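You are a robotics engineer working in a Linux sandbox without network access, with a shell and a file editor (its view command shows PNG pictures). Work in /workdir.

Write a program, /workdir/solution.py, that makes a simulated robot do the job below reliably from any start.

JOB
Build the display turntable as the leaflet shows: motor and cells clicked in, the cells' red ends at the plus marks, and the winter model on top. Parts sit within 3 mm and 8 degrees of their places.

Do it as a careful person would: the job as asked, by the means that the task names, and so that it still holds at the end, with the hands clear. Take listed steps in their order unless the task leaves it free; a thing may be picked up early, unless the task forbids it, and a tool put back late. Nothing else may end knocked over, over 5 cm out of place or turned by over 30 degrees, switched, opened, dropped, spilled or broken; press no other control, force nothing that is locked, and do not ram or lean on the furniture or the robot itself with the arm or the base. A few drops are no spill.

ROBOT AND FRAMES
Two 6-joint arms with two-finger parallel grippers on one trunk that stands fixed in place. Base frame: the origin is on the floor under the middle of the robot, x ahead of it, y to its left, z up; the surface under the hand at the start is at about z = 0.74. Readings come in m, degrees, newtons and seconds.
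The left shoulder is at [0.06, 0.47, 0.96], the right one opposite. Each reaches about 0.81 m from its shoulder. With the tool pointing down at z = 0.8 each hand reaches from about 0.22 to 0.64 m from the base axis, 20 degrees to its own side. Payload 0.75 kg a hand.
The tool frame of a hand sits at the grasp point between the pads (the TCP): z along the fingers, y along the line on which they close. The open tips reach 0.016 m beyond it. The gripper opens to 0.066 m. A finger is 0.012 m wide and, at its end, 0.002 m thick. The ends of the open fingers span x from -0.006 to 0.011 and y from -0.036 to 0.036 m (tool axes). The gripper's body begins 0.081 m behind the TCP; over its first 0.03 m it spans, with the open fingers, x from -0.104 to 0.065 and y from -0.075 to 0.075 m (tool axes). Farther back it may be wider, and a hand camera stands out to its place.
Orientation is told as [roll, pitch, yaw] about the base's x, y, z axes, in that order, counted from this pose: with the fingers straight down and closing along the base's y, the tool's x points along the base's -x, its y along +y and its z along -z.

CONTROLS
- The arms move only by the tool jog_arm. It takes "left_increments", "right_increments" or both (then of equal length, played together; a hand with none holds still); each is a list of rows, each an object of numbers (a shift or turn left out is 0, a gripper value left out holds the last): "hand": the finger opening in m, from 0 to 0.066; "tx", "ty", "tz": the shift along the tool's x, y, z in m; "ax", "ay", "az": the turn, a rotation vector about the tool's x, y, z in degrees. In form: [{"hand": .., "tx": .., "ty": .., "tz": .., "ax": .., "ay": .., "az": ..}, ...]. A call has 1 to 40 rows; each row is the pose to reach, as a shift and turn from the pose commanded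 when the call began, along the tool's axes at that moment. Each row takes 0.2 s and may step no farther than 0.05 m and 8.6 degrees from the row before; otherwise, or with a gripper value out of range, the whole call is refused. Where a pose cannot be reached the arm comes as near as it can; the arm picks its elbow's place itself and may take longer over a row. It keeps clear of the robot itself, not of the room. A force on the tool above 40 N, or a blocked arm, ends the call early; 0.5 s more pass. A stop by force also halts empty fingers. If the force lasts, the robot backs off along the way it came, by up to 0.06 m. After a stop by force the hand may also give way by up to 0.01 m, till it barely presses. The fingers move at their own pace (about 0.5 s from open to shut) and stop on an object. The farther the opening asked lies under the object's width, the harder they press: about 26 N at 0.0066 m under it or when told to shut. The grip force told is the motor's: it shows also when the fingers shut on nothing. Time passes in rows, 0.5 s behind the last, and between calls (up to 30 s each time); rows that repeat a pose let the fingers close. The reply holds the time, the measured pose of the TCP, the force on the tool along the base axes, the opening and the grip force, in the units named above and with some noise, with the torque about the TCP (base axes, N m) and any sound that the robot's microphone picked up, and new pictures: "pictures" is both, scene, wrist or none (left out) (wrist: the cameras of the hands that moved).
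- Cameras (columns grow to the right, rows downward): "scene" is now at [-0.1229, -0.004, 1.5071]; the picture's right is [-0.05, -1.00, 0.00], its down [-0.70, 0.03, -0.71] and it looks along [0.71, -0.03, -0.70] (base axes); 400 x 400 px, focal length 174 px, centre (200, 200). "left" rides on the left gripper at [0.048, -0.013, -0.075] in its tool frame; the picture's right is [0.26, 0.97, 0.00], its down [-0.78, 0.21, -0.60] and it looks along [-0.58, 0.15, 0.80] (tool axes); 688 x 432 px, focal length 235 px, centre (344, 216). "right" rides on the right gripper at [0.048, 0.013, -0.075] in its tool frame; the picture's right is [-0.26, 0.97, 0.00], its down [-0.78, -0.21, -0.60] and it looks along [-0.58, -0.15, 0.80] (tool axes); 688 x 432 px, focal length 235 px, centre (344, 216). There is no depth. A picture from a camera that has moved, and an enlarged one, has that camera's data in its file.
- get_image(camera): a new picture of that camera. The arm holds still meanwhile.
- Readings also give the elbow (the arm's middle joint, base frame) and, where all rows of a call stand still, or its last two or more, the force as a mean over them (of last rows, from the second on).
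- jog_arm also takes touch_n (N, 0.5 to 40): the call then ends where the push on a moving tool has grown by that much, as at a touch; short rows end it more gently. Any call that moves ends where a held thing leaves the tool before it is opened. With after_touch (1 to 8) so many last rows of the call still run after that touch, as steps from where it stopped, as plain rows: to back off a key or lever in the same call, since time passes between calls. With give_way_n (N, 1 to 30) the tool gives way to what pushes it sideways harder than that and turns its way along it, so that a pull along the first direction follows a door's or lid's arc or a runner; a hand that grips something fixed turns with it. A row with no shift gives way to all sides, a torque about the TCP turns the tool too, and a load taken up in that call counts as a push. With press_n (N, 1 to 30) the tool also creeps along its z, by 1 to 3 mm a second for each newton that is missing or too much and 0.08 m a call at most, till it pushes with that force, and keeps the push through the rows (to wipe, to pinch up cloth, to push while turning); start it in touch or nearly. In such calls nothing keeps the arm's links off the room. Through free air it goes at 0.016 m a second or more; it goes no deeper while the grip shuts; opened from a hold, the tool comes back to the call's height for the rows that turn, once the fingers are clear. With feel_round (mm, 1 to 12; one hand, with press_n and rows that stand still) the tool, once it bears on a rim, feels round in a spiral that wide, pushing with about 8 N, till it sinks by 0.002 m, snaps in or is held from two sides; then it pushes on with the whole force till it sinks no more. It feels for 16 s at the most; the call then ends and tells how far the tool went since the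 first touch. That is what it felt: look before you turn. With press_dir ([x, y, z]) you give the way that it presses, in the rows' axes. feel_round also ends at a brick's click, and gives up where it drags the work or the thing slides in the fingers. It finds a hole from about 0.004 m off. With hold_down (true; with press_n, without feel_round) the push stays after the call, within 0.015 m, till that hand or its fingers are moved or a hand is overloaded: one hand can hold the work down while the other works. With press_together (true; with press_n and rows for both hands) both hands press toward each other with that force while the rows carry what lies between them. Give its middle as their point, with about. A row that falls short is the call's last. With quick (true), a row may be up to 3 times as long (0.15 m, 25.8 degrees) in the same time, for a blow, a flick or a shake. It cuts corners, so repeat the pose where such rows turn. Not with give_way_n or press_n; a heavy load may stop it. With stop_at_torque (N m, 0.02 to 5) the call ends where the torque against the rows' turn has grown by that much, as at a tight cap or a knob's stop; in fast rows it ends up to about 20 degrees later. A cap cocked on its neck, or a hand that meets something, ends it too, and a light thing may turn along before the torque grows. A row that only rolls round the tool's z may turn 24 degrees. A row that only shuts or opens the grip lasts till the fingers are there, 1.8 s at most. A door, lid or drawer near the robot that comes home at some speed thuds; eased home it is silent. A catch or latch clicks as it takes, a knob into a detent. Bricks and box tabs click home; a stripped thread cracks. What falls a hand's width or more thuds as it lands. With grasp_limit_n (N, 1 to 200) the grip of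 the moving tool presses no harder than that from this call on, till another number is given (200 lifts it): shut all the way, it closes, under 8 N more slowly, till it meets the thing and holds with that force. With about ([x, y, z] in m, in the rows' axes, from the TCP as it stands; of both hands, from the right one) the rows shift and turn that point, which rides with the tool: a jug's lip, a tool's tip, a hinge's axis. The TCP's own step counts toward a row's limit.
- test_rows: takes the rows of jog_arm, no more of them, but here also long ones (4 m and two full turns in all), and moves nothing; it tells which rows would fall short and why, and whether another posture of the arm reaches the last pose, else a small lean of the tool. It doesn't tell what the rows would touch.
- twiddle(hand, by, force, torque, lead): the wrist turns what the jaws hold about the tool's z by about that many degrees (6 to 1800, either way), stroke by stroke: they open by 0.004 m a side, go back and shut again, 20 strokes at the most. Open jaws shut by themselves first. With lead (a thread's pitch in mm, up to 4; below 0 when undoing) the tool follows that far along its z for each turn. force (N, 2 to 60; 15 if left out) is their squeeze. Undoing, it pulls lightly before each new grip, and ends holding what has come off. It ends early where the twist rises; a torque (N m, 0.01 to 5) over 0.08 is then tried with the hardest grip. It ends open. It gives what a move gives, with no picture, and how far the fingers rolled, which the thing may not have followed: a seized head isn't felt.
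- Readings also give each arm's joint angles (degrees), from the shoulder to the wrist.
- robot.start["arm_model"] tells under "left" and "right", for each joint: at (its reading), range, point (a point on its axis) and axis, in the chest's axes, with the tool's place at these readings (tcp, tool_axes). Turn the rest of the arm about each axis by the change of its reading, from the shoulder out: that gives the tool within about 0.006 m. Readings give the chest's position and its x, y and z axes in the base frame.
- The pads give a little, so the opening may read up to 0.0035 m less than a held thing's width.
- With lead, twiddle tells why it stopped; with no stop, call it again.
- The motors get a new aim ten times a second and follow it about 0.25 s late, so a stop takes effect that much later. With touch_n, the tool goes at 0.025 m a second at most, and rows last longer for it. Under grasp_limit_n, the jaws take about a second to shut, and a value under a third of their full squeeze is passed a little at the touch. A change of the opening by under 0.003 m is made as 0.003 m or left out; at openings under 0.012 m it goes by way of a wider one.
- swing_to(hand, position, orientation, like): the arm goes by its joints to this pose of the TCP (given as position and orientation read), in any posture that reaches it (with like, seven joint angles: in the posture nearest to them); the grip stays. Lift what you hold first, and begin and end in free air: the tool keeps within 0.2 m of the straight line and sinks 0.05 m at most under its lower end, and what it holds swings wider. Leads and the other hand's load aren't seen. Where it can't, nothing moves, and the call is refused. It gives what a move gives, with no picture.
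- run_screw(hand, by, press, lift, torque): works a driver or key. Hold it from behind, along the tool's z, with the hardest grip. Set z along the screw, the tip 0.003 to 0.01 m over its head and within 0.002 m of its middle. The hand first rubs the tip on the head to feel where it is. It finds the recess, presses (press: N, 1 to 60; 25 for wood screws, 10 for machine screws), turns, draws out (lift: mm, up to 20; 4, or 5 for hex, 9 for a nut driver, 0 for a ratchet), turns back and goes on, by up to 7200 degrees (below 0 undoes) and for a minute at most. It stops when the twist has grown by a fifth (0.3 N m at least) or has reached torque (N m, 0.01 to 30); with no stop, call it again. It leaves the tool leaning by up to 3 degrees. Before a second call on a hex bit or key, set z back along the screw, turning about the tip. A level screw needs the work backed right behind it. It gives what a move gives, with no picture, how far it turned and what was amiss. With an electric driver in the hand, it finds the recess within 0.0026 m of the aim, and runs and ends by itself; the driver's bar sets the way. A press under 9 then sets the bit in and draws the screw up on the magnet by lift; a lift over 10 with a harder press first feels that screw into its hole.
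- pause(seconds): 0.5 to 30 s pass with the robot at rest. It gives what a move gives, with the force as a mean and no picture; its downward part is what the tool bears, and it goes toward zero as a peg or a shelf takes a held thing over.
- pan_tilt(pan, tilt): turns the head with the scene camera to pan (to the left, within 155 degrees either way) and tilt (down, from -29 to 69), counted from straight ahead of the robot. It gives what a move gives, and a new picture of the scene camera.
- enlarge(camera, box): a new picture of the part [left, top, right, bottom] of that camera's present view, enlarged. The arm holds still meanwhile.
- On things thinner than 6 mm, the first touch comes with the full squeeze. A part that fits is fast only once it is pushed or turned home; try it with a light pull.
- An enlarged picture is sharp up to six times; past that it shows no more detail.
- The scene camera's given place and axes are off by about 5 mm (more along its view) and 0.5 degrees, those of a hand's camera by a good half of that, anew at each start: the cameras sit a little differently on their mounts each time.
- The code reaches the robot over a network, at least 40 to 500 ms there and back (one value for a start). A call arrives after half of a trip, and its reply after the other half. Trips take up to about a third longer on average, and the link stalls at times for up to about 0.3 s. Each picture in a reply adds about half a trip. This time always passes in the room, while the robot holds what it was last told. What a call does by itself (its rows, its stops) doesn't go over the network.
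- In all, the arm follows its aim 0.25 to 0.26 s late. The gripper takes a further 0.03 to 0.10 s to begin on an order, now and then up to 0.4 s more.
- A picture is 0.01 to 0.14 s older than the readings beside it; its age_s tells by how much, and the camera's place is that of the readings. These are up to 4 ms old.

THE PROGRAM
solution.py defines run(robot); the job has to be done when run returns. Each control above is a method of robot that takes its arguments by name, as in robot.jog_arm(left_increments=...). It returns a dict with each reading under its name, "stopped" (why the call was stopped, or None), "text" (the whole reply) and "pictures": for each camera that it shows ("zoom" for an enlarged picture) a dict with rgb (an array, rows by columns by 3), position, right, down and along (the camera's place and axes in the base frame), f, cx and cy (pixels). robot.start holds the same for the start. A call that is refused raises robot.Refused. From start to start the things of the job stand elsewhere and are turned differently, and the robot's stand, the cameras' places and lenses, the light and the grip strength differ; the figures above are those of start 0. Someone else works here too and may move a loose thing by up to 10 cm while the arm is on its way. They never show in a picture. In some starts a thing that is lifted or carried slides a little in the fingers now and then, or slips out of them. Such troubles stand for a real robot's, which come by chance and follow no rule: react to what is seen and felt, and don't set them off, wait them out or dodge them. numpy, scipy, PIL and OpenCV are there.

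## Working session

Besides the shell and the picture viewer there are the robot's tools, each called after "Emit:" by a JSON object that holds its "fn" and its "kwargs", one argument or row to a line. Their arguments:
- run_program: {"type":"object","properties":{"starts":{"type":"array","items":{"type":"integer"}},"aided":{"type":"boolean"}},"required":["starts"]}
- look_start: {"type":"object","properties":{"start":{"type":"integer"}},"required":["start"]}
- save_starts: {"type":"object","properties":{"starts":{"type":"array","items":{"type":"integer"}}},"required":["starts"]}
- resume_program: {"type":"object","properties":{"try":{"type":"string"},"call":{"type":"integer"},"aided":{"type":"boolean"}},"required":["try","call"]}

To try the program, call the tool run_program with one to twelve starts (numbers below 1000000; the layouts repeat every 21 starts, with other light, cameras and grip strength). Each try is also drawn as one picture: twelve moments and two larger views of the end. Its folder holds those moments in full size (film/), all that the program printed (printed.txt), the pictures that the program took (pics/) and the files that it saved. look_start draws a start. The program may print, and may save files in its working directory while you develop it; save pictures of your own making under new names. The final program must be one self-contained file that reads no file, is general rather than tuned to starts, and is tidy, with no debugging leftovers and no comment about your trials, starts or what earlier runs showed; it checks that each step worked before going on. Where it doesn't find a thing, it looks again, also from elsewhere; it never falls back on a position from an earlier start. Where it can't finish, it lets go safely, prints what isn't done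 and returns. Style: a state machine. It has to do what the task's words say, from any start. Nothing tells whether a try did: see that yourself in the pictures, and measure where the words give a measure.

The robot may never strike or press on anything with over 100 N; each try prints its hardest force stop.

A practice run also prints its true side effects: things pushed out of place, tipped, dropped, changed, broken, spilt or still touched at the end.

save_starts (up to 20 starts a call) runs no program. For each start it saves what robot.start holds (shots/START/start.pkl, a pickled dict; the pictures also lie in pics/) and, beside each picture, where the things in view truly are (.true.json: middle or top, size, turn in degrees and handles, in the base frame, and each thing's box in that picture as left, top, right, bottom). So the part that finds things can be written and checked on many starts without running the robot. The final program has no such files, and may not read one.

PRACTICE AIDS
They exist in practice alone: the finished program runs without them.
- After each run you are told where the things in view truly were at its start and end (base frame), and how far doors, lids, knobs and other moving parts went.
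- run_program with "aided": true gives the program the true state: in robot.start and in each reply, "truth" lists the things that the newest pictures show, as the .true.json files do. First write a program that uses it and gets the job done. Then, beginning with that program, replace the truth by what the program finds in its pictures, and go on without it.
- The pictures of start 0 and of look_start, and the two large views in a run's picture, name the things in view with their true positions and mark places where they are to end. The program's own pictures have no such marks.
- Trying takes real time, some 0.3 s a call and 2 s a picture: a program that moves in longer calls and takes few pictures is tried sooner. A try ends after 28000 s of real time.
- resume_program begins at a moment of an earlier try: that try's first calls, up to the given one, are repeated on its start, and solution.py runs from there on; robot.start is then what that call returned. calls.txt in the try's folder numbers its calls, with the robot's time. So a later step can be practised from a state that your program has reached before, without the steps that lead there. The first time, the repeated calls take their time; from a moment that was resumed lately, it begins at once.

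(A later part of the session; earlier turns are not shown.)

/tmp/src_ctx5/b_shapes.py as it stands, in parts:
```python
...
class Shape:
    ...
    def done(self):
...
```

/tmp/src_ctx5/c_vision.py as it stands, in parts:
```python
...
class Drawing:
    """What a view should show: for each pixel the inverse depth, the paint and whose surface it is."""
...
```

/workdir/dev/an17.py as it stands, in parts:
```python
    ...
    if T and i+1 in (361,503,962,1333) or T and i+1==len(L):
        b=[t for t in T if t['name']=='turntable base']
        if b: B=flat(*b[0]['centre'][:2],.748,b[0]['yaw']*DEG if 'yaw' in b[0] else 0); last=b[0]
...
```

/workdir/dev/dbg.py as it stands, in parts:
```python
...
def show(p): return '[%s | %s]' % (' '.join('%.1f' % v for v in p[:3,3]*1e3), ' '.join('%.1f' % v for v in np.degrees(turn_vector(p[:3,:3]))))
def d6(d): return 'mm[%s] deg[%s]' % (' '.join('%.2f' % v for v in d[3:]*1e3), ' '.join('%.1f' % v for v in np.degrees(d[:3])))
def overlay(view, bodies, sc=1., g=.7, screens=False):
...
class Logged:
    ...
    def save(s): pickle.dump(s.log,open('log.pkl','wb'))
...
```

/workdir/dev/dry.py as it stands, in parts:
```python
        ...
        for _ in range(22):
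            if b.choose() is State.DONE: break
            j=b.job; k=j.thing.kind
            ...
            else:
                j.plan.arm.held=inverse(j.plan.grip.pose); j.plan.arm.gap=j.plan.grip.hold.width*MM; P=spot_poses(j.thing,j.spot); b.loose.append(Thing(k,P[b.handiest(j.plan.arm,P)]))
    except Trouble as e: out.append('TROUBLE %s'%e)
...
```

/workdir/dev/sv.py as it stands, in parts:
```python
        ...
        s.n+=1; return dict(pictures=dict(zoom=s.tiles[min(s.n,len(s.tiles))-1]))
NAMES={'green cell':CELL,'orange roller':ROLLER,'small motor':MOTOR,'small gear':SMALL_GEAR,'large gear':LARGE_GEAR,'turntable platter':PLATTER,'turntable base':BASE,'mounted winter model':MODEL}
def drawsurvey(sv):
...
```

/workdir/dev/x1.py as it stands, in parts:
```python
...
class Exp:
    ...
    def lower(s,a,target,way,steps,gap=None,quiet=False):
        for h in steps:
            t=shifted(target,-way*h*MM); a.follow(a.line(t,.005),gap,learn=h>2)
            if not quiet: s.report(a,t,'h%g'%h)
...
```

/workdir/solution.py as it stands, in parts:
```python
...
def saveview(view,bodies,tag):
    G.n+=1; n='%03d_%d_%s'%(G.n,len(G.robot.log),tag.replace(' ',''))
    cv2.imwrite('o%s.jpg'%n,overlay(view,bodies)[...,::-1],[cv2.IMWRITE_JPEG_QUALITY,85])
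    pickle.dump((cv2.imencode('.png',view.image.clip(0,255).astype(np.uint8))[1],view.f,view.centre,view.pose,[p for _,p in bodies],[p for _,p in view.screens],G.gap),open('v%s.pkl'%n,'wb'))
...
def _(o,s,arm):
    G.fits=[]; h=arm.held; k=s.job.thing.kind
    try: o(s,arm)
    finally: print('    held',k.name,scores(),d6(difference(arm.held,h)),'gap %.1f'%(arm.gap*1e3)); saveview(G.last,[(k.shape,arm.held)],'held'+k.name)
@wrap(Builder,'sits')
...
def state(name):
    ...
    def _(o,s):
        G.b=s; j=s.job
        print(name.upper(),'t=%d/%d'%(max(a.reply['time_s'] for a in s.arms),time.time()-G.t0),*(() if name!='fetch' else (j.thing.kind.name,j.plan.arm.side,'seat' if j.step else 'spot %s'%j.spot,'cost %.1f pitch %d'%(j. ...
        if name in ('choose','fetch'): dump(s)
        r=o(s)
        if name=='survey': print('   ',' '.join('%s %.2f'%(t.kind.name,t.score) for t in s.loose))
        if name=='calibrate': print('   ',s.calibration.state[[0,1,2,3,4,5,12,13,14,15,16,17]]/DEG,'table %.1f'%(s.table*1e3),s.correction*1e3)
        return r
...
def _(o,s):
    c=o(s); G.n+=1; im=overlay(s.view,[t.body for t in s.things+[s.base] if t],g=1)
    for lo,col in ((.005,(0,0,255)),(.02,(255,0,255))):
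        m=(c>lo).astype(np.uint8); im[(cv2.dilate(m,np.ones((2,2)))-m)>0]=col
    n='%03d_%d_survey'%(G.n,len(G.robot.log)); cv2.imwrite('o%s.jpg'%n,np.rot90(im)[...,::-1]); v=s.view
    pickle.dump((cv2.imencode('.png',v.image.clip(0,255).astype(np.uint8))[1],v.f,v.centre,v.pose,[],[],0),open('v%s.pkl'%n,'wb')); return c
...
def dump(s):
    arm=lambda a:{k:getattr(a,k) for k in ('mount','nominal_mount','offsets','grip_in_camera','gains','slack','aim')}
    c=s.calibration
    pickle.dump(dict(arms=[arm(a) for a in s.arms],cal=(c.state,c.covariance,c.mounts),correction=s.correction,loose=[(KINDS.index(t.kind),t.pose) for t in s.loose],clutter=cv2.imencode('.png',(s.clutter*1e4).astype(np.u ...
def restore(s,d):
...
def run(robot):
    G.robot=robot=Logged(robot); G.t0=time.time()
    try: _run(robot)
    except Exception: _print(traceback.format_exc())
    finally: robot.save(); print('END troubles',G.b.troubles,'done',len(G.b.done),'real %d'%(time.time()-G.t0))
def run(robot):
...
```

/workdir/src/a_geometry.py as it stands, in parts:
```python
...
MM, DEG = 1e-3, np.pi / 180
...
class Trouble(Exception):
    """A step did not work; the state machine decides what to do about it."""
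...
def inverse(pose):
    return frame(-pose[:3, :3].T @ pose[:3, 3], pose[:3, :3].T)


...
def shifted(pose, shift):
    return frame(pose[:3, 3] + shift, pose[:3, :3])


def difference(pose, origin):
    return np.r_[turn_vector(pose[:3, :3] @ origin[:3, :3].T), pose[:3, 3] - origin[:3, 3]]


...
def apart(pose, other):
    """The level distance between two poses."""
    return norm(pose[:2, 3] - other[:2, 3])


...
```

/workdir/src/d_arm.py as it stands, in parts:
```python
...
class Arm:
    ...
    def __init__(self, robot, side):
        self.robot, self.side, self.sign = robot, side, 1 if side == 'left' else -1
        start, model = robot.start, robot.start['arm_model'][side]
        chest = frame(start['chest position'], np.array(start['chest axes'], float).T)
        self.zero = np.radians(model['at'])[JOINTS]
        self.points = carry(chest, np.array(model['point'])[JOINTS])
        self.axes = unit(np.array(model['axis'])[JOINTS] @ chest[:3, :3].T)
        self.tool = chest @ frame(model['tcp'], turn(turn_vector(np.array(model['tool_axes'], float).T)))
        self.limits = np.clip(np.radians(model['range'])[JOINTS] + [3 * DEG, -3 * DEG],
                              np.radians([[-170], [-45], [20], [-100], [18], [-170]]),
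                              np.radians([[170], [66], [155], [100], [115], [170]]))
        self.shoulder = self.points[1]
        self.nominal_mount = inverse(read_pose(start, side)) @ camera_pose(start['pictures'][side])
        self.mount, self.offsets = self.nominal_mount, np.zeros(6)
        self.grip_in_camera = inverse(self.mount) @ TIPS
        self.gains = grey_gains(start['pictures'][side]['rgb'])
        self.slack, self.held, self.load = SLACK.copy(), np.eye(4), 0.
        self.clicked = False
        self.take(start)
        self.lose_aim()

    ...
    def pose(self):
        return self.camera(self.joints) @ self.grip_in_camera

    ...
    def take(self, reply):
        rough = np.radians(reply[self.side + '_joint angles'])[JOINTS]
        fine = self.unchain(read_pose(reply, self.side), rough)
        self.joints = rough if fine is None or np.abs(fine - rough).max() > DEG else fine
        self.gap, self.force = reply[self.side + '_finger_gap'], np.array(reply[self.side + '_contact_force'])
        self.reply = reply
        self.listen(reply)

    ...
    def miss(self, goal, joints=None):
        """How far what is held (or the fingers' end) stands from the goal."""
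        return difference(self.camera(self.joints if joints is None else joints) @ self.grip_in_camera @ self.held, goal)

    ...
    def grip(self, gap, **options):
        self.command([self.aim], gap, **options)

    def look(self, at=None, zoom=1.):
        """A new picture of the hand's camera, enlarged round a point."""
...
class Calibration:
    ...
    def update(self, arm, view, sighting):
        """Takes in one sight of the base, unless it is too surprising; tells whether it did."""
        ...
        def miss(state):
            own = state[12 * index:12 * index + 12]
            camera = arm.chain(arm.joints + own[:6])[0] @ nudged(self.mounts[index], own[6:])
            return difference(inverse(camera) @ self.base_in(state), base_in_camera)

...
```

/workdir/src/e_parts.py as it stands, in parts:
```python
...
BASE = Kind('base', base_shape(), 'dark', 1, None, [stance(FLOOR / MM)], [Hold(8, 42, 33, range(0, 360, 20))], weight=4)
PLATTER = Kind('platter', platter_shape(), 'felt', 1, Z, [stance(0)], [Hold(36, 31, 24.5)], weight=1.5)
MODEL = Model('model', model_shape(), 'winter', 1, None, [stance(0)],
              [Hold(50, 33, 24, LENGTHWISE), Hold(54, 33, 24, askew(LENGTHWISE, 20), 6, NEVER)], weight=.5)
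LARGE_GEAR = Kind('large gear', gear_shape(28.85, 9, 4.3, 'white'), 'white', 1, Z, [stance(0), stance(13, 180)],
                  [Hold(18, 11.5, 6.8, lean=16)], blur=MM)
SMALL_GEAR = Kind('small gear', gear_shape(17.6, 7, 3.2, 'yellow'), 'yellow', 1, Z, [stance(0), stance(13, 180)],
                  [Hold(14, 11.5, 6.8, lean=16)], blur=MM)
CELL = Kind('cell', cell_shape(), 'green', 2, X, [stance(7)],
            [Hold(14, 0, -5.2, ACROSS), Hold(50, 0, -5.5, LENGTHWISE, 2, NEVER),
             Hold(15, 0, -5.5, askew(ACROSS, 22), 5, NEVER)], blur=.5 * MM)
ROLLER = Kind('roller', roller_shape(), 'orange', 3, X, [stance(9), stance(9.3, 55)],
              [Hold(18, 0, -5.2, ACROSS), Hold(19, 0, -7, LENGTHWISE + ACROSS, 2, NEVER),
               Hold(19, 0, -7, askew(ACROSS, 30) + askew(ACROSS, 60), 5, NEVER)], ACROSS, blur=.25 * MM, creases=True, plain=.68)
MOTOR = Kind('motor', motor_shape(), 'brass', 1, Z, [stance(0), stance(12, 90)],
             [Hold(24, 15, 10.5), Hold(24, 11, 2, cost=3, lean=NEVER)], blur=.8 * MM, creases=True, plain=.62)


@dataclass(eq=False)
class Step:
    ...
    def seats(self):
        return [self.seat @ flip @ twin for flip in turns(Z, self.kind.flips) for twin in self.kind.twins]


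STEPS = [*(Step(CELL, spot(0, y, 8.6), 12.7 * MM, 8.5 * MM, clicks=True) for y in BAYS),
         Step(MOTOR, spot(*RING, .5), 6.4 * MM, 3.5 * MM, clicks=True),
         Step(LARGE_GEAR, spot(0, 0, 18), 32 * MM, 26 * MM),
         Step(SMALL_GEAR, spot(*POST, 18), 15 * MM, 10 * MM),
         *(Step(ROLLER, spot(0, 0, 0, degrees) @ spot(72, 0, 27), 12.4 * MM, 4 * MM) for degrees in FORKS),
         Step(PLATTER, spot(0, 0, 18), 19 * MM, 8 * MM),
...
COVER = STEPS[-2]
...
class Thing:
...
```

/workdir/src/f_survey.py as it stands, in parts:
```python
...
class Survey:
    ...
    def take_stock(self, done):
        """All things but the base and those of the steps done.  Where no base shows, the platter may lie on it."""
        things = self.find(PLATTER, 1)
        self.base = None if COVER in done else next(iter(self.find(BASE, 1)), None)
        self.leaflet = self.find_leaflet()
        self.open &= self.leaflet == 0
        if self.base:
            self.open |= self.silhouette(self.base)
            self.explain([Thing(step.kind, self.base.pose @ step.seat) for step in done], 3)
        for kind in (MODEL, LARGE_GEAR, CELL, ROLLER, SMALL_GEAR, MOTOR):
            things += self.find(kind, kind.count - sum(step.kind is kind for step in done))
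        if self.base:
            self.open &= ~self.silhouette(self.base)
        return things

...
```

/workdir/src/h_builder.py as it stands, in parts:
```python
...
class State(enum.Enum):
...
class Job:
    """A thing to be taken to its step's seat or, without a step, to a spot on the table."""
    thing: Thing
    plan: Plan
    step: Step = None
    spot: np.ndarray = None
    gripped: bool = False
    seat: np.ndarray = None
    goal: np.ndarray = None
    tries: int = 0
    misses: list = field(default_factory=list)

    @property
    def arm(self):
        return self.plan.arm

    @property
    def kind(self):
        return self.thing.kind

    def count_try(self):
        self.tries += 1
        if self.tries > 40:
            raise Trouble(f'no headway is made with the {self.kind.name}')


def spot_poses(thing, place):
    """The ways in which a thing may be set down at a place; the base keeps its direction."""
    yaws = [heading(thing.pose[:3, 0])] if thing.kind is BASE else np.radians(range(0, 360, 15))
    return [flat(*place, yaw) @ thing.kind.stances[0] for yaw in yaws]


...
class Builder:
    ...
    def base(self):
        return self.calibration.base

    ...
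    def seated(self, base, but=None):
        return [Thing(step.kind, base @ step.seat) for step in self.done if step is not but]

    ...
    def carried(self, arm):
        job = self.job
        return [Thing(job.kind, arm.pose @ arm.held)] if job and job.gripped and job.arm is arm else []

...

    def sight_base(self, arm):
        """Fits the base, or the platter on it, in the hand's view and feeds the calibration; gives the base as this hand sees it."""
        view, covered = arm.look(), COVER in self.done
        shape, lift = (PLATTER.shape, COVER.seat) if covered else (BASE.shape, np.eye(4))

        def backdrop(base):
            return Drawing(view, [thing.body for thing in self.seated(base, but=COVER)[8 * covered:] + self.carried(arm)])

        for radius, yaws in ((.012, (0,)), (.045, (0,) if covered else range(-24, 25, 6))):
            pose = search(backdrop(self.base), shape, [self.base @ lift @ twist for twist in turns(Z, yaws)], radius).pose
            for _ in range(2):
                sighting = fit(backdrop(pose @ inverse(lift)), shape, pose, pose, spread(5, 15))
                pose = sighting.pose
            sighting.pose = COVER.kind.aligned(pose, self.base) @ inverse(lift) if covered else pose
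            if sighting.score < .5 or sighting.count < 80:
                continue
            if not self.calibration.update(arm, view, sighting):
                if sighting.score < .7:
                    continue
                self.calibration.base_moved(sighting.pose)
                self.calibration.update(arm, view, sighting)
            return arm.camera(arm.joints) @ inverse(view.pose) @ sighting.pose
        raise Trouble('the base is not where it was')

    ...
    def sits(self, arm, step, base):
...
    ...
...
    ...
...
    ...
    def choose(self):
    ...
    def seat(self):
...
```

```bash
        thing = self.carried(arm)[0]
        view = self.close_view(arm, thing, .02)
        view.pose = inverse(arm.grip_in_camera)
        backdrop = Drawing(view, [])
        best = thing.kind.fit(backdrop, arm.held, spread([.3, .5, .3], [3, .1, 2]))
        for slide, tip in ((0, 0), (4, 0), (-4, 0), (0, 12), (0, -12), (8, 0), (-8, 0), (0, 24), (0, -24)):
            start = shifted(frame(rotation=turn(Y * tip * DEG)) @ arm.held, X * slide * MM)
            sighting = thing.kind.fit(backdrop, start, spread([.3, 5, .3], [3, .1, 2]))
            best = sighting if sighting.score > best.score + .05 else best
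            if best.score > thing.kind.plain:
                break
        if best.score < .5:
            raise Trouble(f'the {thing.kind.name} is not seen in the hand')
        arm.held = best.pose

    def check_grip(self):
        job = self.job
        if abs(job.arm.gap / MM - (job.plan.grip.hold.width - 1.3)) > 3.5 + 4 * (job.kind is MODEL):
            raise Trouble(f'the {job.kind.name} is not in the fingers')

    def sits(self, arm, step, base):
        """Whether the hand's camera sees the step's part in its seat."""
        kind, thing = step.kind, Thing(step.kind, base @ step.seat)
        view = self.close_view(arm, thing, .02)
        backdrop = Drawing(view, [other.body for other in self.seated(base, but=step) + [Thing(BASE, base)]])
        if kind is PLATTER:
            sighting, room = kind.fit(backdrop, kind.search(backdrop, [thing.pose], .012)[0], spread(3, 5)), 3.5 * MM
        else:
            sighting, room = kind.fit(backdrop, thing.pose, spread([.3, .3, 4], [3, 3, .3])), 2.2 * MM
        miss = difference(kind.aligned(sighting.pose, thing.pose), thing.pose)
        tilt = norm(miss[:2]) * kind.radius
        return sighting.score > .5 and norm(miss[3:]) < room and tilt < 3 * MM and abs(miss[2]) < 5 * DEG

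    def not_in_place(self, arm, steps):
        """Those of the steps whose parts are not seen in their seats from any side."""
        outlooks = [(swing, .01, .085 + .045 * (COVER in self.done)) for swing in (0, 90, -90, 160)]
        for _ in self.tour(arm, self.base[:3, 3], outlooks):
            base = self.base if steps == [COVER] else self.sight_base(arm)
            steps = [step for step in steps if not self.sits(arm, step, base)]
            if not steps:
                break
        return steps

    # Choosing what to do

    def awkwardness(self, places):
        """How far a base there stands beyond where both arms work on it with upright hands."""
        return np.maximum(*(norm((places - arm.shoulder)[..., :2]) - reach for arm, reach in zip(self.arms, (.505, .575))))

    def base_job(self):
        """Slides the base within easy reach, after clearing its way of small parts."""
        base, start = Thing(BASE, self.base), self.base[:3, 3]
        small = [thing for thing in self.loose if thing.kind.radius < .04 and apart(thing.pose, base.pose) > BASE.radius]
        relief = self.relief(without=[BASE] + [thing for thing in self.loose + self.seated(self.base) if thing.kind.radius < .04] +
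                             [step.kind for step in self.done])
        places = grid(np.arange(.28, .5, .005), np.arange(-.1, .16, .005), self.table)
        passage = np.min([relief.free(start + share * (places - start)) for share in np.linspace(.1, 1, 10)], 0)
        passable = (passage > min(BASE.radius + .01, relief.free(start[None])[0] - .002)) & (relief.free(places) > BASE.radius + .008)
        in_way = [off_way(thing.middle, start, places) < min(BASE.radius + thing.kind.radius + .014, norm((thing.middle - start)[:2]) - MM)
                  for thing in small]
        cost = np.maximum(self.awkwardness(places), 0) + .012 * np.sum(in_way, 0) + .1 * np.maximum(BASE.radius + .03 - relief.free(places), 0)
        best = np.argmin(np.where(passable, cost, np.inf))
        if not passable[best] or self.awkwardness(places[best]) > self.awkwardness(start) - .02:
            return None
        for thing, blocks in zip(small, in_way):
            if blocks[best]:
                return self.staging_job(thing, places[best])
        plan = plan_move(self.arms, base, spot_poses(base, places[best]), False, relief, relief)
        return plan and Job(base, plan, spot=places[best])

    def step_job(self, step, things):
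        """Seats the handiest of the things, or first brings one where that can be done."""
        seats, jobs = [self.base @ seat for seat in step.seats], []
        for thing in things:
            relief = self.relief(without=[thing])
            plan = plan_move(self.arms, thing, seats, True, relief, relief)
            jobs += [Job(thing, plan, step)] if plan else []
        if jobs:
            return min(jobs, key=lambda job: job.plan.cost)
        jobs = (self.staging_job(thing) for thing in sorted(things, key=lambda thing: norm(thing.middle - self.left.shoulder)))
        return next(filter(None, jobs), None)

    def free_spots(self, thing, base_goal=None):
        """Free spots on the table, first those that are near the thing and handy for the arm that is to seat it."""
        places, start = grid(np.arange(.26, .6, .01), np.arange(-.5, .5, .01), self.table), self.base[:3, 3]
        room = self.relief(without=[thing]).free(places)
        room = np.minimum(room, off_way(places, start, start if base_goal is None else base_goal) - BASE.radius - .01)
        reach = norm((places - (self.left if thing.kind.radius < .04 else self.right).shoulder)[:, :2])
        cost = 4 * np.maximum(np.abs(reach - .43) - .1, 0) + norm((places - thing.middle)[:, :2]) + \
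            3 * np.maximum(thing.kind.radius + .04 - room, 0)
        cost[room < thing.kind.radius + .018] = np.inf
        while np.isfinite(cost.min()):
            place = places[cost.argmin()]
            yield place
            cost[norm(places - place) < .035] = np.inf

    def staging_job(self, thing, base_goal=None):
        relief = self.relief(without=[thing])
        for place in itertools.islice(self.free_spots(thing, base_goal), 25):
            plan = plan_move(self.arms, thing, spot_poses(thing, place), False, relief, relief)
            if plan:
                return Job(thing, plan, spot=place)
        return None

    def targets(self):
        job = self.job
        return [self.base @ seat for seat in job.step.seats] if job.step else spot_poses(job.thing, job.spot)

    def handiest(self, targets):
        """The index of the target to which the hand brings the part most easily, as it holds it now."""
        arm = self.job.arm
        poses = [target @ inverse(arm.held) for target in targets]
        upright = np.argsort([pose[2, 2] for pose in poses])
        _, index = easiest(arm, [poses[index] for index in upright], arm.gap + 8 * MM, self.relief())
        if index is None:
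            raise Trouble(f'the {self.job.kind.name} cannot be put in place as it is held')
        return upright[index]

    # The states

    def survey(self):
        for arm in self.arms:
            self.park(arm)
        survey = Survey(mosaic(self.robot, self.table, self.correction), self.table, self.doubted)
        self.loose, self.clutter = survey.take_stock(self.done), survey.clutter()
        base = survey.base and survey.base.pose
        platter = next((thing for thing in self.loose if thing.kind is PLATTER), None)
        if base is None and platter and self.calibrated:
            felt = survey.view.project(carry(platter.pose, Z * .021))
            platter.pose = frame(survey.view.on_level(felt, (self.base @ STEPS[-1].seat)[2, 3]) - Z * .021)
            if COVER in self.done:
                self.loose.remove(platter)
                base = shifted(self.base, (platter.pose - self.base)[:3, 3] * (1, 1, 0))
            elif apart(platter.pose, self.base) < BASE.radius:
                base = self.base
        if base is None:
            raise Trouble('the base is not found')
        if not self.calibrated or norm(difference(base, self.base) / spread(8, 15)) > 1:
            self.calibration.base_moved(base)
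        return State.CHOOSE if self.calibrated else State.CALIBRATE

    def calibrate(self):
        surveyed = self.base
        for arm in self.arms:
            self.sight_fingers(arm)
        self.calibration = Calibration(self.arms, self.table)
        self.calibration.base_moved(surveyed)
        for arm in self.arms[::-1]:
            self.look_round_base(arm)
        shift = difference(self.base, surveyed)[3:]
        self.correction, self.calibrated = self.correction + shift, True
        self.loose = [Thing(thing.kind, shifted(thing.pose, shift)) for thing in self.loose]
        self.clutter = ndimage.shift(self.clutter, (-shift[1] / MM, shift[0] / MM), order=0, mode='nearest')
        return State.CHOOSE

    def choose(self):
        self.job = None
        if not self.to_do:
            return State.DONE
        step = self.to_do[0]
        things = [thing for thing in self.loose if thing.kind is step.kind]
        if step is COVER and not self.inspected:
            return State.INSPECT
        if not things:
            return State.SEARCH
        if COVER not in self.done and self.awkwardness(self.base[:3, 3]) > .035:
            self.job = self.base_job()
        self.job = self.job or self.step_job(step, things)
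        if not self.job:
            raise Trouble(f'the {step.kind.name} cannot be taken where it lies')
        return State.FETCH

    def search(self):
        """Looks with the hands for a part that the scene camera does not show: in its seat, then all over the table."""
        step = self.to_do[0]
        if not step.clicks and not self.not_in_place(self.right, [step]):
            self.done.append(step)
            return State.CHOOSE
        targets = [self.base[:3, 3], *grid((.32, .55), (.4, .13), self.table), *grid((.32, .55), (-.13, -.4), self.table)]
        for target, arm in zip(targets, [self.left] * 5 + [self.right] * 4):
            for _ in self.tour(arm, target, ((0, .06, .19), (160, -.04, .19))):
                survey = Survey(from_above(arm.look(), self.table), self.table, self.doubted)
                survey.base = Thing(BASE, self.base)
                survey.known.append(survey.base.body)
                survey.explain(self.loose + self.seated(self.base), 4)
                found = survey.find(step.kind, 1)
                if found:
                    self.loose += found
                    return State.CHOOSE
        raise Trouble(f'no {step.kind.name} is found')

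    @property
    def above_pick(self):
        """Where the fingers' ends are just above the thing to be taken."""
        job = self.job
        top = carry(job.thing.pose, job.kind.shape.corners)[:, 2].max()
        return shifted(job.plan.pick, Z * (top + 9 * MM - job.plan.pick[2, 3]))

    def fetch(self):
        """Brings the hand over the thing, looks at it, and plans the grip anew."""
        job = self.job
        arm, thing, expected = job.arm, job.thing, job.thing.pose
        job.count_try()
        relief = self.relief(without=[BASE if job.kind is BASE else thing])
        self.travel(arm, shifted(self.above_pick, Z * .03), OPEN)
        thing.pose = self.sight_loose(arm, thing, .025)
        for step in self.to_do:
            if step.kind is job.kind and apart(self.base @ step.seat, thing.pose) < .008 and \
                    self.sits(arm, step, self.base if step is COVER else self.sight_base(arm)):
                self.loose.remove(thing)
                job.step, arm.clicked = step, False
                return State.PRESS
        near = norm(difference(thing.pose, expected) / spread(15, 12)) < 1
        offset = (expected - thing.pose)[:3, 3] * (1, 1, 0) * near
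        plan = plan_move([arm], thing, self.targets(), job.step is not None, relief, relief, offset)
        if not plan and not near:
            return State.CHOOSE
        job.plan = plan or replace(job.plan, pick=thing.pose @ inverse(expected) @ job.plan.pick)
        if norm(difference(job.plan.pick, arm.pose)[:3]) > 20 * DEG:
            self.travel(arm, shifted(self.above_pick, Z * .005))
        return State.GRASP

    def grasp(self):
        job = self.job
        arm, thing, grip = job.arm, job.thing, job.plan.grip
        job.count_try()
        arm.settle(self.above_pick, 2 * MM, 3 * MM)
        expected, thing.pose = thing.pose, self.sight_loose(arm, thing, .008)
        pick = job.plan.pick = thing.pose @ inverse(expected) @ job.plan.pick
        change = norm(difference(thing.pose, expected) / spread(8, 4))
        if change > 1:
            return State.FETCH if change > 2.5 else State.GRASP
        arm.grip(grip.hold.opening)
        arm.sink(pick, -7 * MM, 6 * MM)
        if arm.sink(pick) > 3.5 * MM:
            raise Trouble(f'the fingers do not get down round the {job.kind.name}')
        arm.settle(pick, 1.5 * MM, 1.8 * MM)
        arm.grip(0.)
        self.check_grip()
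        planned = inverse(grip.pose)
        arm.held = nudged(planned, difference(inverse(arm.pose) @ pick @ planned, planned) * (0, 1, 0, 1, 0, 1))
        job.gripped, job.tries, arm.load, arm.clicked = True, 0, job.kind.weight, False
        if job.kind is BASE:
            return State.DRAG
        self.loose.remove(thing)
        arm.rise(arm.pose[2, 3] + .015)
        self.check_grip()
        return State.CARRY if job.step else State.SET_DOWN

    def drag(self):
        """Slides the base by its spindle."""
        job, start = self.job, self.job.arm.pose
        job.arm.move(shifted(start, (job.spot - self.base[:3, 3]) * (1, 1, 0)), stride=.01)
        self.calibration.base_moved(shifted(self.base, (job.arm.pose - start)[:3, 3]))
        self.let_go(job.arm)
        for arm in sorted(self.arms, key=lambda arm: arm is not job.arm):
            self.look_round_base(arm)
        return State.CHOOSE

    def set_down(self):
        job, targets = self.job, self.targets()
        arm, goal = job.arm, targets[self.handiest(targets)]
        self.travel(arm, shifted(goal, Z * .015) @ inverse(arm.held))
        self.check_grip()
        if arm.sink(goal, 6 * MM, guided=4 * MM) > 8 * MM:
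            raise Trouble(f'something is under the {job.kind.name}')
        self.let_go(arm)
        self.loose.append(Thing(job.kind, goal))
        return State.CHOOSE

    def carry(self):
        """Brings the part over its seat."""
        job = self.job
        job.seat = job.step.seats[self.handiest(self.targets())]
        self.travel(job.arm, shifted(self.base @ job.seat, Z * (job.step.entry + .01)) @ inverse(job.arm.held))
        return State.LINE_UP

    def line_up(self):
        """Sees the part and the base together and sets the goal; after misses it lies on a spiral round the seat."""
        job, arm = self.job, self.job.arm
        job.count_try()
        self.check_grip()
        self.sight_held(arm)
        seat = (self.base if job.step is COVER else self.sight_base(arm)) @ job.seat
        # A part that bore too high or too low lies farther along the camera's ray than it seems, or less far.
        ray, count = seat[:3, 3] + Z * job.step.entry - arm.camera(arm.joints)[:3, 3], len(job.misses)
        lengths = [miss for miss in job.misses if abs(miss) < 3.5 * MM]
        aside = .8 * MM * max(count - 2, 0) ** .5 * turn(Z * count * 137.5 * DEG) @ X
        job.goal = shifted(seat, aside + ray / ray[2] * (np.mean(lengths) if lengths else 0))
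        hover = shifted(job.goal, Z * (job.step.entry + 6 * MM))
        miss = norm(arm.miss(hover) / spread(4, 7))
        if miss > 2.5:
            return State.CARRY
        arm.settle(hover, 2 * MM)
        job.misses_from = seat[2, 3] + job.step.entry
        return State.LINE_UP if miss > 1 else State.SEAT

    def seat(self):
        job, arm, step = self.job, self.job.arm, self.job.step
        height = arm.sink(job.goal, 4 * MM, guided=step.guided)
        if height > step.guided and not arm.clicked:
            job.misses.append(job.goal[2, 3] + height - job.misses_from)
            arm.nudge(shifted(job.goal, Z * (step.entry + 6 * MM)), MM)
            if len(job.misses) > 15:
                raise Trouble(f'the {job.kind.name} does not go into its seat')
            return State.LINE_UP
        if step.clicks:
            arm.press(22)
        self.let_go(arm)
        return State.PRESS

    def press(self):
        """Presses on a part that is to click with the fingers' ends, harder each time, till it does."""
        job, arm, step = self.job, self.job.arm, self.job.step
        for force in (27, 36, 46) if step.clicks else ():
            if arm.clicked:
                break
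            seat = self.sight_base(arm) @ step.seat
            top, facing = carry(seat, Z * step.kind.shape.corners[:, 2].max()), arm.pose[:3, :3]
            upright = frame(top, turn(between(facing[:, 2], -Z)) @ facing)
            goal = upright if arm.stretch(upright) < .593 else frame(top, facing)
            arm.move(shifted(goal, Z * .015), 5 * MM, .01)
            if arm.sink(goal, 6 * MM, guided=6 * MM) < 9 * MM:
                arm.press(force)
            arm.rise(top[2] + .04)
        return State.CHECK

    def check(self):
        """A click shows that a part is home; any other has to be seen in its seat."""
        arm, step = self.job.arm, self.job.step
        arm.grip(OPEN)
        if step.clicks and arm.clicked:
            self.clicked.append(step)
        elif not self.sits(arm, step, self.base if step is COVER else self.sight_base(arm)) and self.not_in_place(arm, [step]):
            raise Trouble(f'the {step.kind.name} does not sit in its seat')
        self.done.append(step)
        return State.CHOOSE

    def inspect(self):
        """Looks at all that lies loose in the base before the platter covers it."""
        amiss = self.not_in_place(self.right, [step for step in self.done if step not in self.clicked])
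        self.done = [step for step in self.done if step not in amiss]
        if amiss:
            raise Trouble('not in place: ' + ', '.join(step.kind.name for step in amiss))
        self.inspected = True
        return State.CHOOSE

    def recover(self):
        """Puts down what is still in the hand, then looks at the table anew."""
        job = self.job
        if job:
            job.arm.wait()
            if job.gripped and job.step and job.step.clicks and job.arm.clicked:
                self.let_go(job.arm)
                return State.CHECK
            if job.gripped and job.step and job.arm.gap > 3 * MM:
                job.step, job.spot = None, next(self.free_spots(job.thing), None)
                if job.spot is not None:
                    return State.SET_DOWN
            self.abandon_job()
        return State.SURVEY

    def give_up(self):
        print('Not done:', ', '.join(step.kind.name for step in self.to_do))
        if self.job:
            self.abandon_job()
        return State.DONE


def run(robot):
    builder = Builder(robot)
    builder.run()
    for step in builder.done:
        if step.clicks and step not in builder.clicked:
            print(f'The {step.kind.name} is in its seat, but was not heard to click.')
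    for arm in builder.arms:
        with contextlib.suppress(Trouble, robot.Refused):
            builder.park(arm)
EOF
sed -i 's/^import copy$/import contextlib\nimport copy/; s/^from dataclasses import dataclass$/from dataclasses import dataclass, field, replace/' src/a_geometry.py
```

```text
(no output)
```

```bash
cd /workdir; python3 - <<'EOF'
p='src/h_builder.py'; s=open(p).read()
def rep(a,b):
    global s
    assert s.count(a)==1,(s.count(a),a); s=s.replace(a,b)
rep('''    goal: np.ndarray = None
    tries''','''    goal: np.ndarray = None
    aside: np.ndarray = None
    tries''')
rep('''        job.goal = shifted(seat, aside + ray / ray[2] * (np.mean(lengths) if lengths else 0))
''','''        job.aside = aside + ray / ray[2] * (np.mean(lengths) if lengths else 0)
        job.goal = shifted(seat, job.aside)
''')
rep("        job.misses_from = seat[2, 3] + job.step.entry\n","")
rep("job.misses.append(job.goal[2, 3] + height - job.misses_from)","job.misses.append(height + job.aside[2] - step.entry)")
rep('''    def sight_base(self, arm):
        """Fits the base, or the platter on it, in the hand's view and feeds the calibration; gives the base as this hand sees it."""
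        view, covered = arm.look(), COVER in self.done
''','''    def sight_base(self, arm, unchecked=()):
        """Fits the base, or the platter on it, in the hand's view and feeds the calibration; gives the base as this hand sees it.

        The parts of the unchecked steps are expected in their seats, but not relied on."""
        if COVER in unchecked:
            return self.base
        view, covered = arm.look(), COVER in self.done
''')
rep('''            return Drawing(view, [thing.body for thing in self.seated(base, but=COVER)[8 * covered:] + self.carried(arm)])
''','''            others = self.seated(base, but=COVER) + [Thing(step.kind, base @ step.seat) for step in unchecked]
            return Drawing(view, [thing.body for thing in others + self.carried(arm) + [Thing(BASE, base)] * covered])
''')
rep("base = self.base if steps == [COVER] else self.sight_base(arm)","base = self.sight_base(arm, steps)")
rep('''< .008 and \\
                    self.sits(arm, step, self.base if step is COVER else self.sight_base(arm)):''','''< .008 and \\
                    self.sits(arm, step, self.sight_base(arm, [step])):''')
rep("seat = self.sight_base(arm) @ step.seat","seat = self.sight_base(arm, [step]) @ step.seat")
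rep('''        elif not self.sits(arm, step, self.base if step is COVER else self.sight_base(arm)) and self.not_in_place(arm, [step]):
            raise Trouble(f'the {step.kind.name} does not sit in its seat')
''','''        elif not self.sits(arm, step, self.sight_base(arm, [step])) and self.not_in_place(arm, [step]):
            return self.take_back([step])
''')
rep('''        self.done = [step for step in self.done if step not in amiss]
        if amiss:
            raise Trouble('not in place: ' + ', '.join(step.kind.name for step in amiss))
        self.inspected = True
        return State.CHOOSE
''','''        self.inspected = not amiss
        return self.take_back(amiss)

    def take_back(self, steps):
        """The parts of these steps are not in place; they are first looked for at their seats."""
        for step in steps:
            print(f'the {step.kind.name} does not sit in its seat')
            self.loose.append(Thing(step.kind, self.base @ step.seat))
        self.done, self.troubles = [step for step in self.done if step not in steps], self.troubles + len(steps)
        return State.CHOOSE
''')
rep('''        small = [thing for thing in self.loose if thing.kind.radius < .04 and apart(thing.pose, base.pose) > BASE.radius]
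        relief = self.relief(without=[BASE] + [thing for thing in self.loose + self.seated(self.base) if thing.kind.radius < .04] +
                             [step.kind for step in self.done])
''','''        small = [thing for thing in self.loose if thing.kind in SMALL and apart(thing.pose, base.pose) > BASE.radius]
        relief = self.relief(without=(BASE, *SMALL))
''')
rep("(self.left if thing.kind.radius < .04 else self.right)","(self.left if thing.kind in SMALL else self.right)")
open(p,'w').write(s)
p='src/e_parts.py'; s=open(p).read()
rep("creases=True, plain=.62)\n","creases=True, plain=.62)\nSMALL = (CELL, MOTOR, LARGE_GEAR, SMALL_GEAR, ROLLER)\n")
open(p,'w').write(s)
p='src/f_survey.py'; s=open(p).read()
rep('''        """All things but the base and those of the steps done.  Where no base shows, the platter may lie on it."""''','''        """The platter, and all parts but those of the steps done."""''')
open(p,'w').write(s)
EOF
cat > dev/wrap.py <<'EOF'
import time,os,traceback
NAMES={'green cell':CELL,'orange roller':ROLLER,'small motor':MOTOR,'small gear':SMALL_GEAR,'large gear':LARGE_GEAR,'turntable platter':PLATTER,'turntable base':BASE,'mounted winter model':MODEL}
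class G: n=0; robot=None; b=None; verbose=False; last=None; state=None
_print=print
def print(*a): _print('%4d'%len(G.robot.log),*a,flush=True)
def saveview(view,bodies,tag):
    G.n+=1; n='%03d_%d_%s'%(G.n,len(G.robot.log),tag.replace(' ',''))
    cv2.imwrite('o%s.jpg'%n,overlay(view,bodies)[...,::-1],[cv2.IMWRITE_JPEG_QUALITY,85])
    pickle.dump((cv2.imencode('.png',view.image.clip(0,255).astype(np.uint8))[1],view.f,view.centre,view.pose,[p for _,p in bodies],[p for _,p in view.screens],G.gap),open('v%s.pkl'%n,'wb'))
def wrap(cls,name):
    def deco(f):
        orig=getattr(cls,name); setattr(cls,name,lambda *a,**k:f(orig,*a,**k))
    return deco
@wrap(Arm,'look')
def _(o,s,*a,**k):
    G.last=o(s,*a,**k); G.gap=s.gap; return G.last
@wrap(Arm,'listen')
def _(o,s,r):
    o(s,r)
    if r.get('heard') and G.robot: print('      HEARD',r['heard'],'F',s.force)
@wrap(Kind,'fit')
def _(o,s,*a,**k):
    r=o(s,*a,**k); G.fits.append(r); return r
@wrap(Model,'fit')
def _(o,s,*a,**k):
    r=o(s,*a,**k); G.fits.append(r); return r
G.fits=[]
def scores(): return ' '.join('%.2f'%f.score for f in G.fits[:12])
@wrap(Calibration,'update')
def _(o,s,arm,view,sg):
    d=difference(sg.pose,s.base); r=o(s,arm,view,sg); print('    base',arm.side,'%.2f'%sg.score,sg.count,d6(d),'' if r else 'SURPRISE')
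    if sg.score<.8 or not r: saveview(view,[(PLATTER.shape,sg.pose@COVER.seat) if COVER in G.b.done else (BASE.shape,sg.pose)],'base')
    return r
@wrap(Builder,'sight_base')
def _(o,s,arm,*a):
    try: return o(s,arm,*a)
    except Trouble: saveview(G.last,[(BASE.shape,s.calibration.base)],'nobase'); raise
@wrap(Builder,'sight_loose')
def _(o,s,arm,thing,radius):
    G.fits=[]; p=thing.pose
    try: p=o(s,arm,thing,radius); return p
    finally:
        if thing.kind is not BASE: print('    loose',thing.kind.name,scores(),d6(difference(p,thing.pose)),'z %.1f tilt %.0f'%((p[2,3]-s.table)*1e3,np.degrees(np.arccos(min(1,p[2,2]))))); saveview(G.last,[(thing.kind.shape,p)],'loose'+thing.kind.name)
@wrap(Builder,'sight_held')
def _(o,s,arm):
    G.fits=[]; h=arm.held; k=s.job.thing.kind
    try: o(s,arm)
    finally: print('    held',k.name,scores(),d6(difference(arm.held,h)),'gap %.1f'%(arm.gap*1e3)); saveview(G.last,[(k.shape,arm.held)],'held'+k.name)
@wrap(Builder,'sits')
def _(o,s,arm,step,base):
    G.fits=[]; r=o(s,arm,step,base); f=max(G.fits,key=lambda f:f.score); print('    sits',step.kind.name,r,scores(),d6(difference(inverse(base)@f.pose,step.seat))); saveview(G.last,[(step.kind.shape,f.pose)],'sits'+step.kind.name); return r
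@wrap(Arm,'sink')
def _(o,s,goal,*a,**k):
    tr=[]; nd=s.nudge
    def nudge(*x,**y): nd(*x,**y); tr.append('%.1f,%.1f,%.1f/%d'%(*s.miss(goal)[3:]*1e3,s.force[2]))
    s.nudge=nudge
    try: return o(s,goal,*a,**k)
    finally: del s.nudge; print('    sink',d6(s.miss(goal)),'F',s.force,'|',' '.join(tr) if G.state in('seat','press') else len(tr))
@wrap(Arm,'press')
def _(o,s,f):
    z=s.pose[2,3]; n=len(G.robot.log)
    try: o(s,f)
    finally: print('    press',f,'dz %.1f'%((s.pose[2,3]-z)*1e3),'F',s.force,[int(r[s.side+'_contact_force'][2]) for _,_,r in G.robot.log[n:]],s.reply['stopped'] or '')
def state(name):
    @wrap(Builder,name)
    def _(o,s):
        G.b=s; j=s.job; G.state=name
        if name=='choose': dump(s)
        if name not in ('choose','grasp','line_up') and not (name=='press' and (j.arm.clicked or not j.step.clicks)):
            print(name.upper(),'t=%d/%d'%(max(a.reply['time_s'] for a in s.arms),time.time()-G.t0),*((j.kind.name,j.arm.side,'seat' if j.step else 'spot %s'%j.spot,'cost %.1f pitch %d'%(j.plan.cost,j.plan.grip.pitch),show(j.thing.pose)) if name=='fetch' else (j.kind.name,len(j.misses),j.aside*1e3,np.degrees(j.arm.joints).round()) if name=='seat' else ()))
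        r=o(s)
        if name=='survey': print('   ',' '.join('%s %.2f'%(t.kind.name,t.score) for t in s.loose))
        if name=='calibrate': print('   ',s.calibration.state[[0,1,2,3,4,5,12,13,14,15,16,17]]/DEG,'table %.1f'%(s.table*1e3),s.correction*1e3)
        return r
for _n in State:
    if _n is not State.DONE: state(_n.name.lower())
@wrap(Survey,'clutter')
def _(o,s):
    c=o(s); G.n+=1; im=overlay(s.view,s.known,g=1)
    for lo,col in ((.005,(0,0,255)),(.02,(255,0,255))):
        m=(c>lo).astype(np.uint8); im[(cv2.dilate(m,np.ones((2,2)))-m)>0]=col
    n='%03d_%d_survey'%(G.n,len(G.robot.log)); cv2.imwrite('o%s.jpg'%n,np.rot90(im)[...,::-1]); v=s.view
    pickle.dump((cv2.imencode('.png',v.image.clip(0,255).astype(np.uint8))[1],v.f,v.centre,v.pose,[],[],0),open('v%s.pkl'%n,'wb')); return c
KINDS=list(NAMES.values())
def dump(s):
    arm=lambda a:{k:getattr(a,k) for k in ('mount','nominal_mount','offsets','grip_in_camera','gains','slack','aim','adrift','zero','points','axes','tool','limits','shoulder','joints','gap','force')}
    c=s.calibration
    pickle.dump(dict(arms=[arm(a) for a in s.arms],cal=(c.state,c.covariance,c.mounts),correction=s.correction,loose=[(KINDS.index(t.kind),t.pose) for t in s.loose],clutter=cv2.imencode('.png',(s.clutter*1e4).astype(np.uint16))[1],done=[STEPS.index(x) for x in s.done],clicked=[STEPS.index(x) for x in s.clicked],inspected=s.inspected),open('state%d.pkl'%len(G.robot.log),'wb'))
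def restore(s,d):
    for a,x in zip(s.arms,d['arms']): a.__dict__.update(x)
    c=s.calibration; c.state,c.covariance,c.mounts=d['cal']; s.correction=d['correction']; s.calibrated=True
    s.loose=[Thing(KINDS[k],p) for k,p in d['loose']]; s.clutter=cv2.imdecode(d['clutter'],-1).astype(np.float32)/1e4; s.done=[STEPS[i] for i in d['done']]; s.clicked=[STEPS[i] for i in d['clicked']]; s.inspected=d['inspected']
_run=run
def run(robot):
    G.robot=robot=Logged(robot); G.t0=time.time()
    try: _run(robot)
    except Exception: _print(traceback.format_exc())
    finally: robot.save(); print('END troubles',G.b.troubles,'done',len(G.b.done),'real %d'%(time.time()-G.t0))
EOF
python3 - <<'EOF'
p='/workdir/dev/dry.py'; s=open(p).read()
s=s.replace("j.plan.arm.gap=j.plan.grip.hold.width*MM; P=spot_poses(j.thing,j.spot); b.loose.append(Thing(k,P[b.handiest(j.plan.arm,P)]))","j.plan.arm.gap=j.plan.grip.hold.width*MM; P=spot_poses(j.thing,j.spot); b.loose.append(Thing(k,P[b.handiest(P)]))")
s=s.replace("if b.choose() is State.DONE: break","if b.choose() is not State.FETCH: break")
open(p,'w').write(s)
EOF
sh dev/mk.sh; (python3 dev/dry.py 0 1 2 3 4 5 6 7 8 9 > /tmp/d1.txt 2>&1 & python3 dev/dry.py 10 11 12 13 14 15 16 17 18 19 > /tmp/d2.txt 2>&1; wait); cat /tmp/d1.txt /tmp/d2.txt
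```

```text
0 3s rolL>(0.38 0.19)0/0 motL>(0.32 0.20)0/0 celL>(0.37 0.26)0/1 basL>(0.33 0.04)-24/8 celL0/2 celL0/1 motL0/1 larL-16/6 smaL-8/2 rolL0/2
1 4s smaL>(0.43 0.15)0/0 motL>(0.46 0.11)-8/1 basR>(0.32 0.03)-16/3 celL0/2 celL0/2 motL0/0 larL>(0.51 0.38)-24/7 larL0/0 smaL0/0 rolL0/2 rolL0/3 rolL>(0.59 0.45)-8/6 rolL-8/3 plaR0/0 modR0/1
2 1s celL>(0.41 0.19)0/0 basR>(0.33 0.04)-16/3 celL0/2
3 6s larL>(0.42 0.19)8/2 motL>(0.34 0.19)0/0 basR>(0.33 0.04)40/13 celL0/3 celL0/1 motL0/0 larL0/0 smaR-8/2 rolL0/6 rolL>(0.50 0.18)-32/10 rolL0/2 rolL>(0.58 0.41)-32/16 rolL0/2 plaR0/2 modR0/2
4 4s smaL>(0.30 0.20)0/1 basR>(0.33 0.04)-16/2 celL0/2 celL0/0 motL0/0 larL-8/3 smaL0/1 rolL0/2 rolL0/3 rolL>(0.50 0.18)32/15 rolL0/2 plaR-8/1 modR0/2
5 1s motL>(0.44 0.16)0/0 basR>(0.33 0.04)-32/9 celL0/2
6 5s basR>(0.33 0.04)-16/3 celL0/2 TROUBLE the cell cannot be taken where it lies
7 2s basR>(0.33 0.04)-8/1 celL0/2 celL0/1 motL-16/3 larL>(0.50 0.17)-24/7 larL0/0 smaR-8/1 rolL0/2 rolR16/9
8 3s motL>(0.48 0.15)0/0 basR>(0.33 0.04)-24/5 celL0/2 celL0/1 motL0/1 larL>(0.47 0.13)-24/7 larL0/0 smaL0/0 rolL-8/5 rolL>(0.58 0.39)-32/16 rolL0/2
9 5s smaL>(0.38 0.19)24/5 rolL>(0.43 0.16)0/2 motL>(0.28 0.19)0/1 celL>(0.33 0.26)0/1 basR>(0.33 0.04)-24/8 celL0/2 celL0/1 motL0/1 larL>(0.46 0.11)32/10 larL0/0 smaL0/0 rolL0/2 rolL0/2 rolL-8/4 plaR-8/1 modR0/2
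10 3s larL>(0.26 0.18)0/1 motL>(0.38 0.23)0/0 basR>(0.33 0.04)-32/9 celL0/2 celL0/3 motL0/0 larL0/1 smaL-8/1 rolL0/2 rolL0/4
11 14s basR>(0.33 0.04)-8/1 celL0/3 celL0/1 motL0/1 larL>(0.49 0.16)-24/6 larL0/0 smaL0/0 rolL-8/6 rolL>(0.58 0.40)-32/14 rolL0/2 TROUBLE the roller cannot be taken where it lies
12 4s basR>(0.33 0.04)-8/1 celL0/3 celL0/3 motL0/0 larL>(0.56 0.42)32/11 larL0/0 smaL>(0.46 0.13)-40/12 smaL0/0 rolL0/4 rolL-24/8 rolL>(0.47 0.14)-8/8 rolL0/2 plaR-8/1 modR0/2
13 14s rolL>(0.28 0.18)0/1 basR>(0.32 0.03)-16/3 celL0/2 celL-16/5 motL0/1 larL0/0 smaL>(0.58 0.37)-24/6 smaL0/0 rolL0/2 rolL0/2 TROUBLE the roller cannot be taken where it lies
14 5s larL>(0.47 0.17)0/0 rolL>(0.41 0.16)-24/7 basR>(0.33 0.04)-32/9 celL0/2 celL0/1 motL-8/1 larL0/0 smaL0/0 rolL0/2 rolL-24/7 rolL>(0.58 0.37)-32/16 rolL0/2 plaR-8/1 modR>(0.58 -0.37)40/18 modR0/2
15 0s 
16 4s smaL>(0.48 0.17)0/0 motL>(0.32 0.20)0/0 basR>(0.33 0.04)-32/9 celL0/2 celL0/1 motL0/1 larL-8/2 smaL0/0 rolL0/2 rolL-8/3 rolL>(0.58 0.37)-24/10 rolL0/2 plaR-8/1 modR0/2
17 3s basR>(0.32 0.03)-24/6 celL0/2 celL0/1 motL0/0 larL-8/1 smaL0/1 rolL0/0 rolL8/4 rolL-16/7 plaR0/1 modR0/2
18 3s larL>(0.28 0.21)0/1 motL>(0.36 0.19)0/0 basR>(0.33 0.04)-32/9 celL0/2 celL0/1 motL0/0 larL0/1 smaL0/0 rolL0/3 rolL8/5 rolL-24/9 plaR-8/1 modR0/2
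19 3s basL>(0.33 0.04)-8/2 celL0/2 celL0/1 motL-8/1 larL>(0.49 0.16)-24/7 larL0/0 smaL16/7 rolL0/2 rolL-8/3 rolL>(0.58 0.40)-8/7 rolL0/2 plaR0/1 modR-8/2
```

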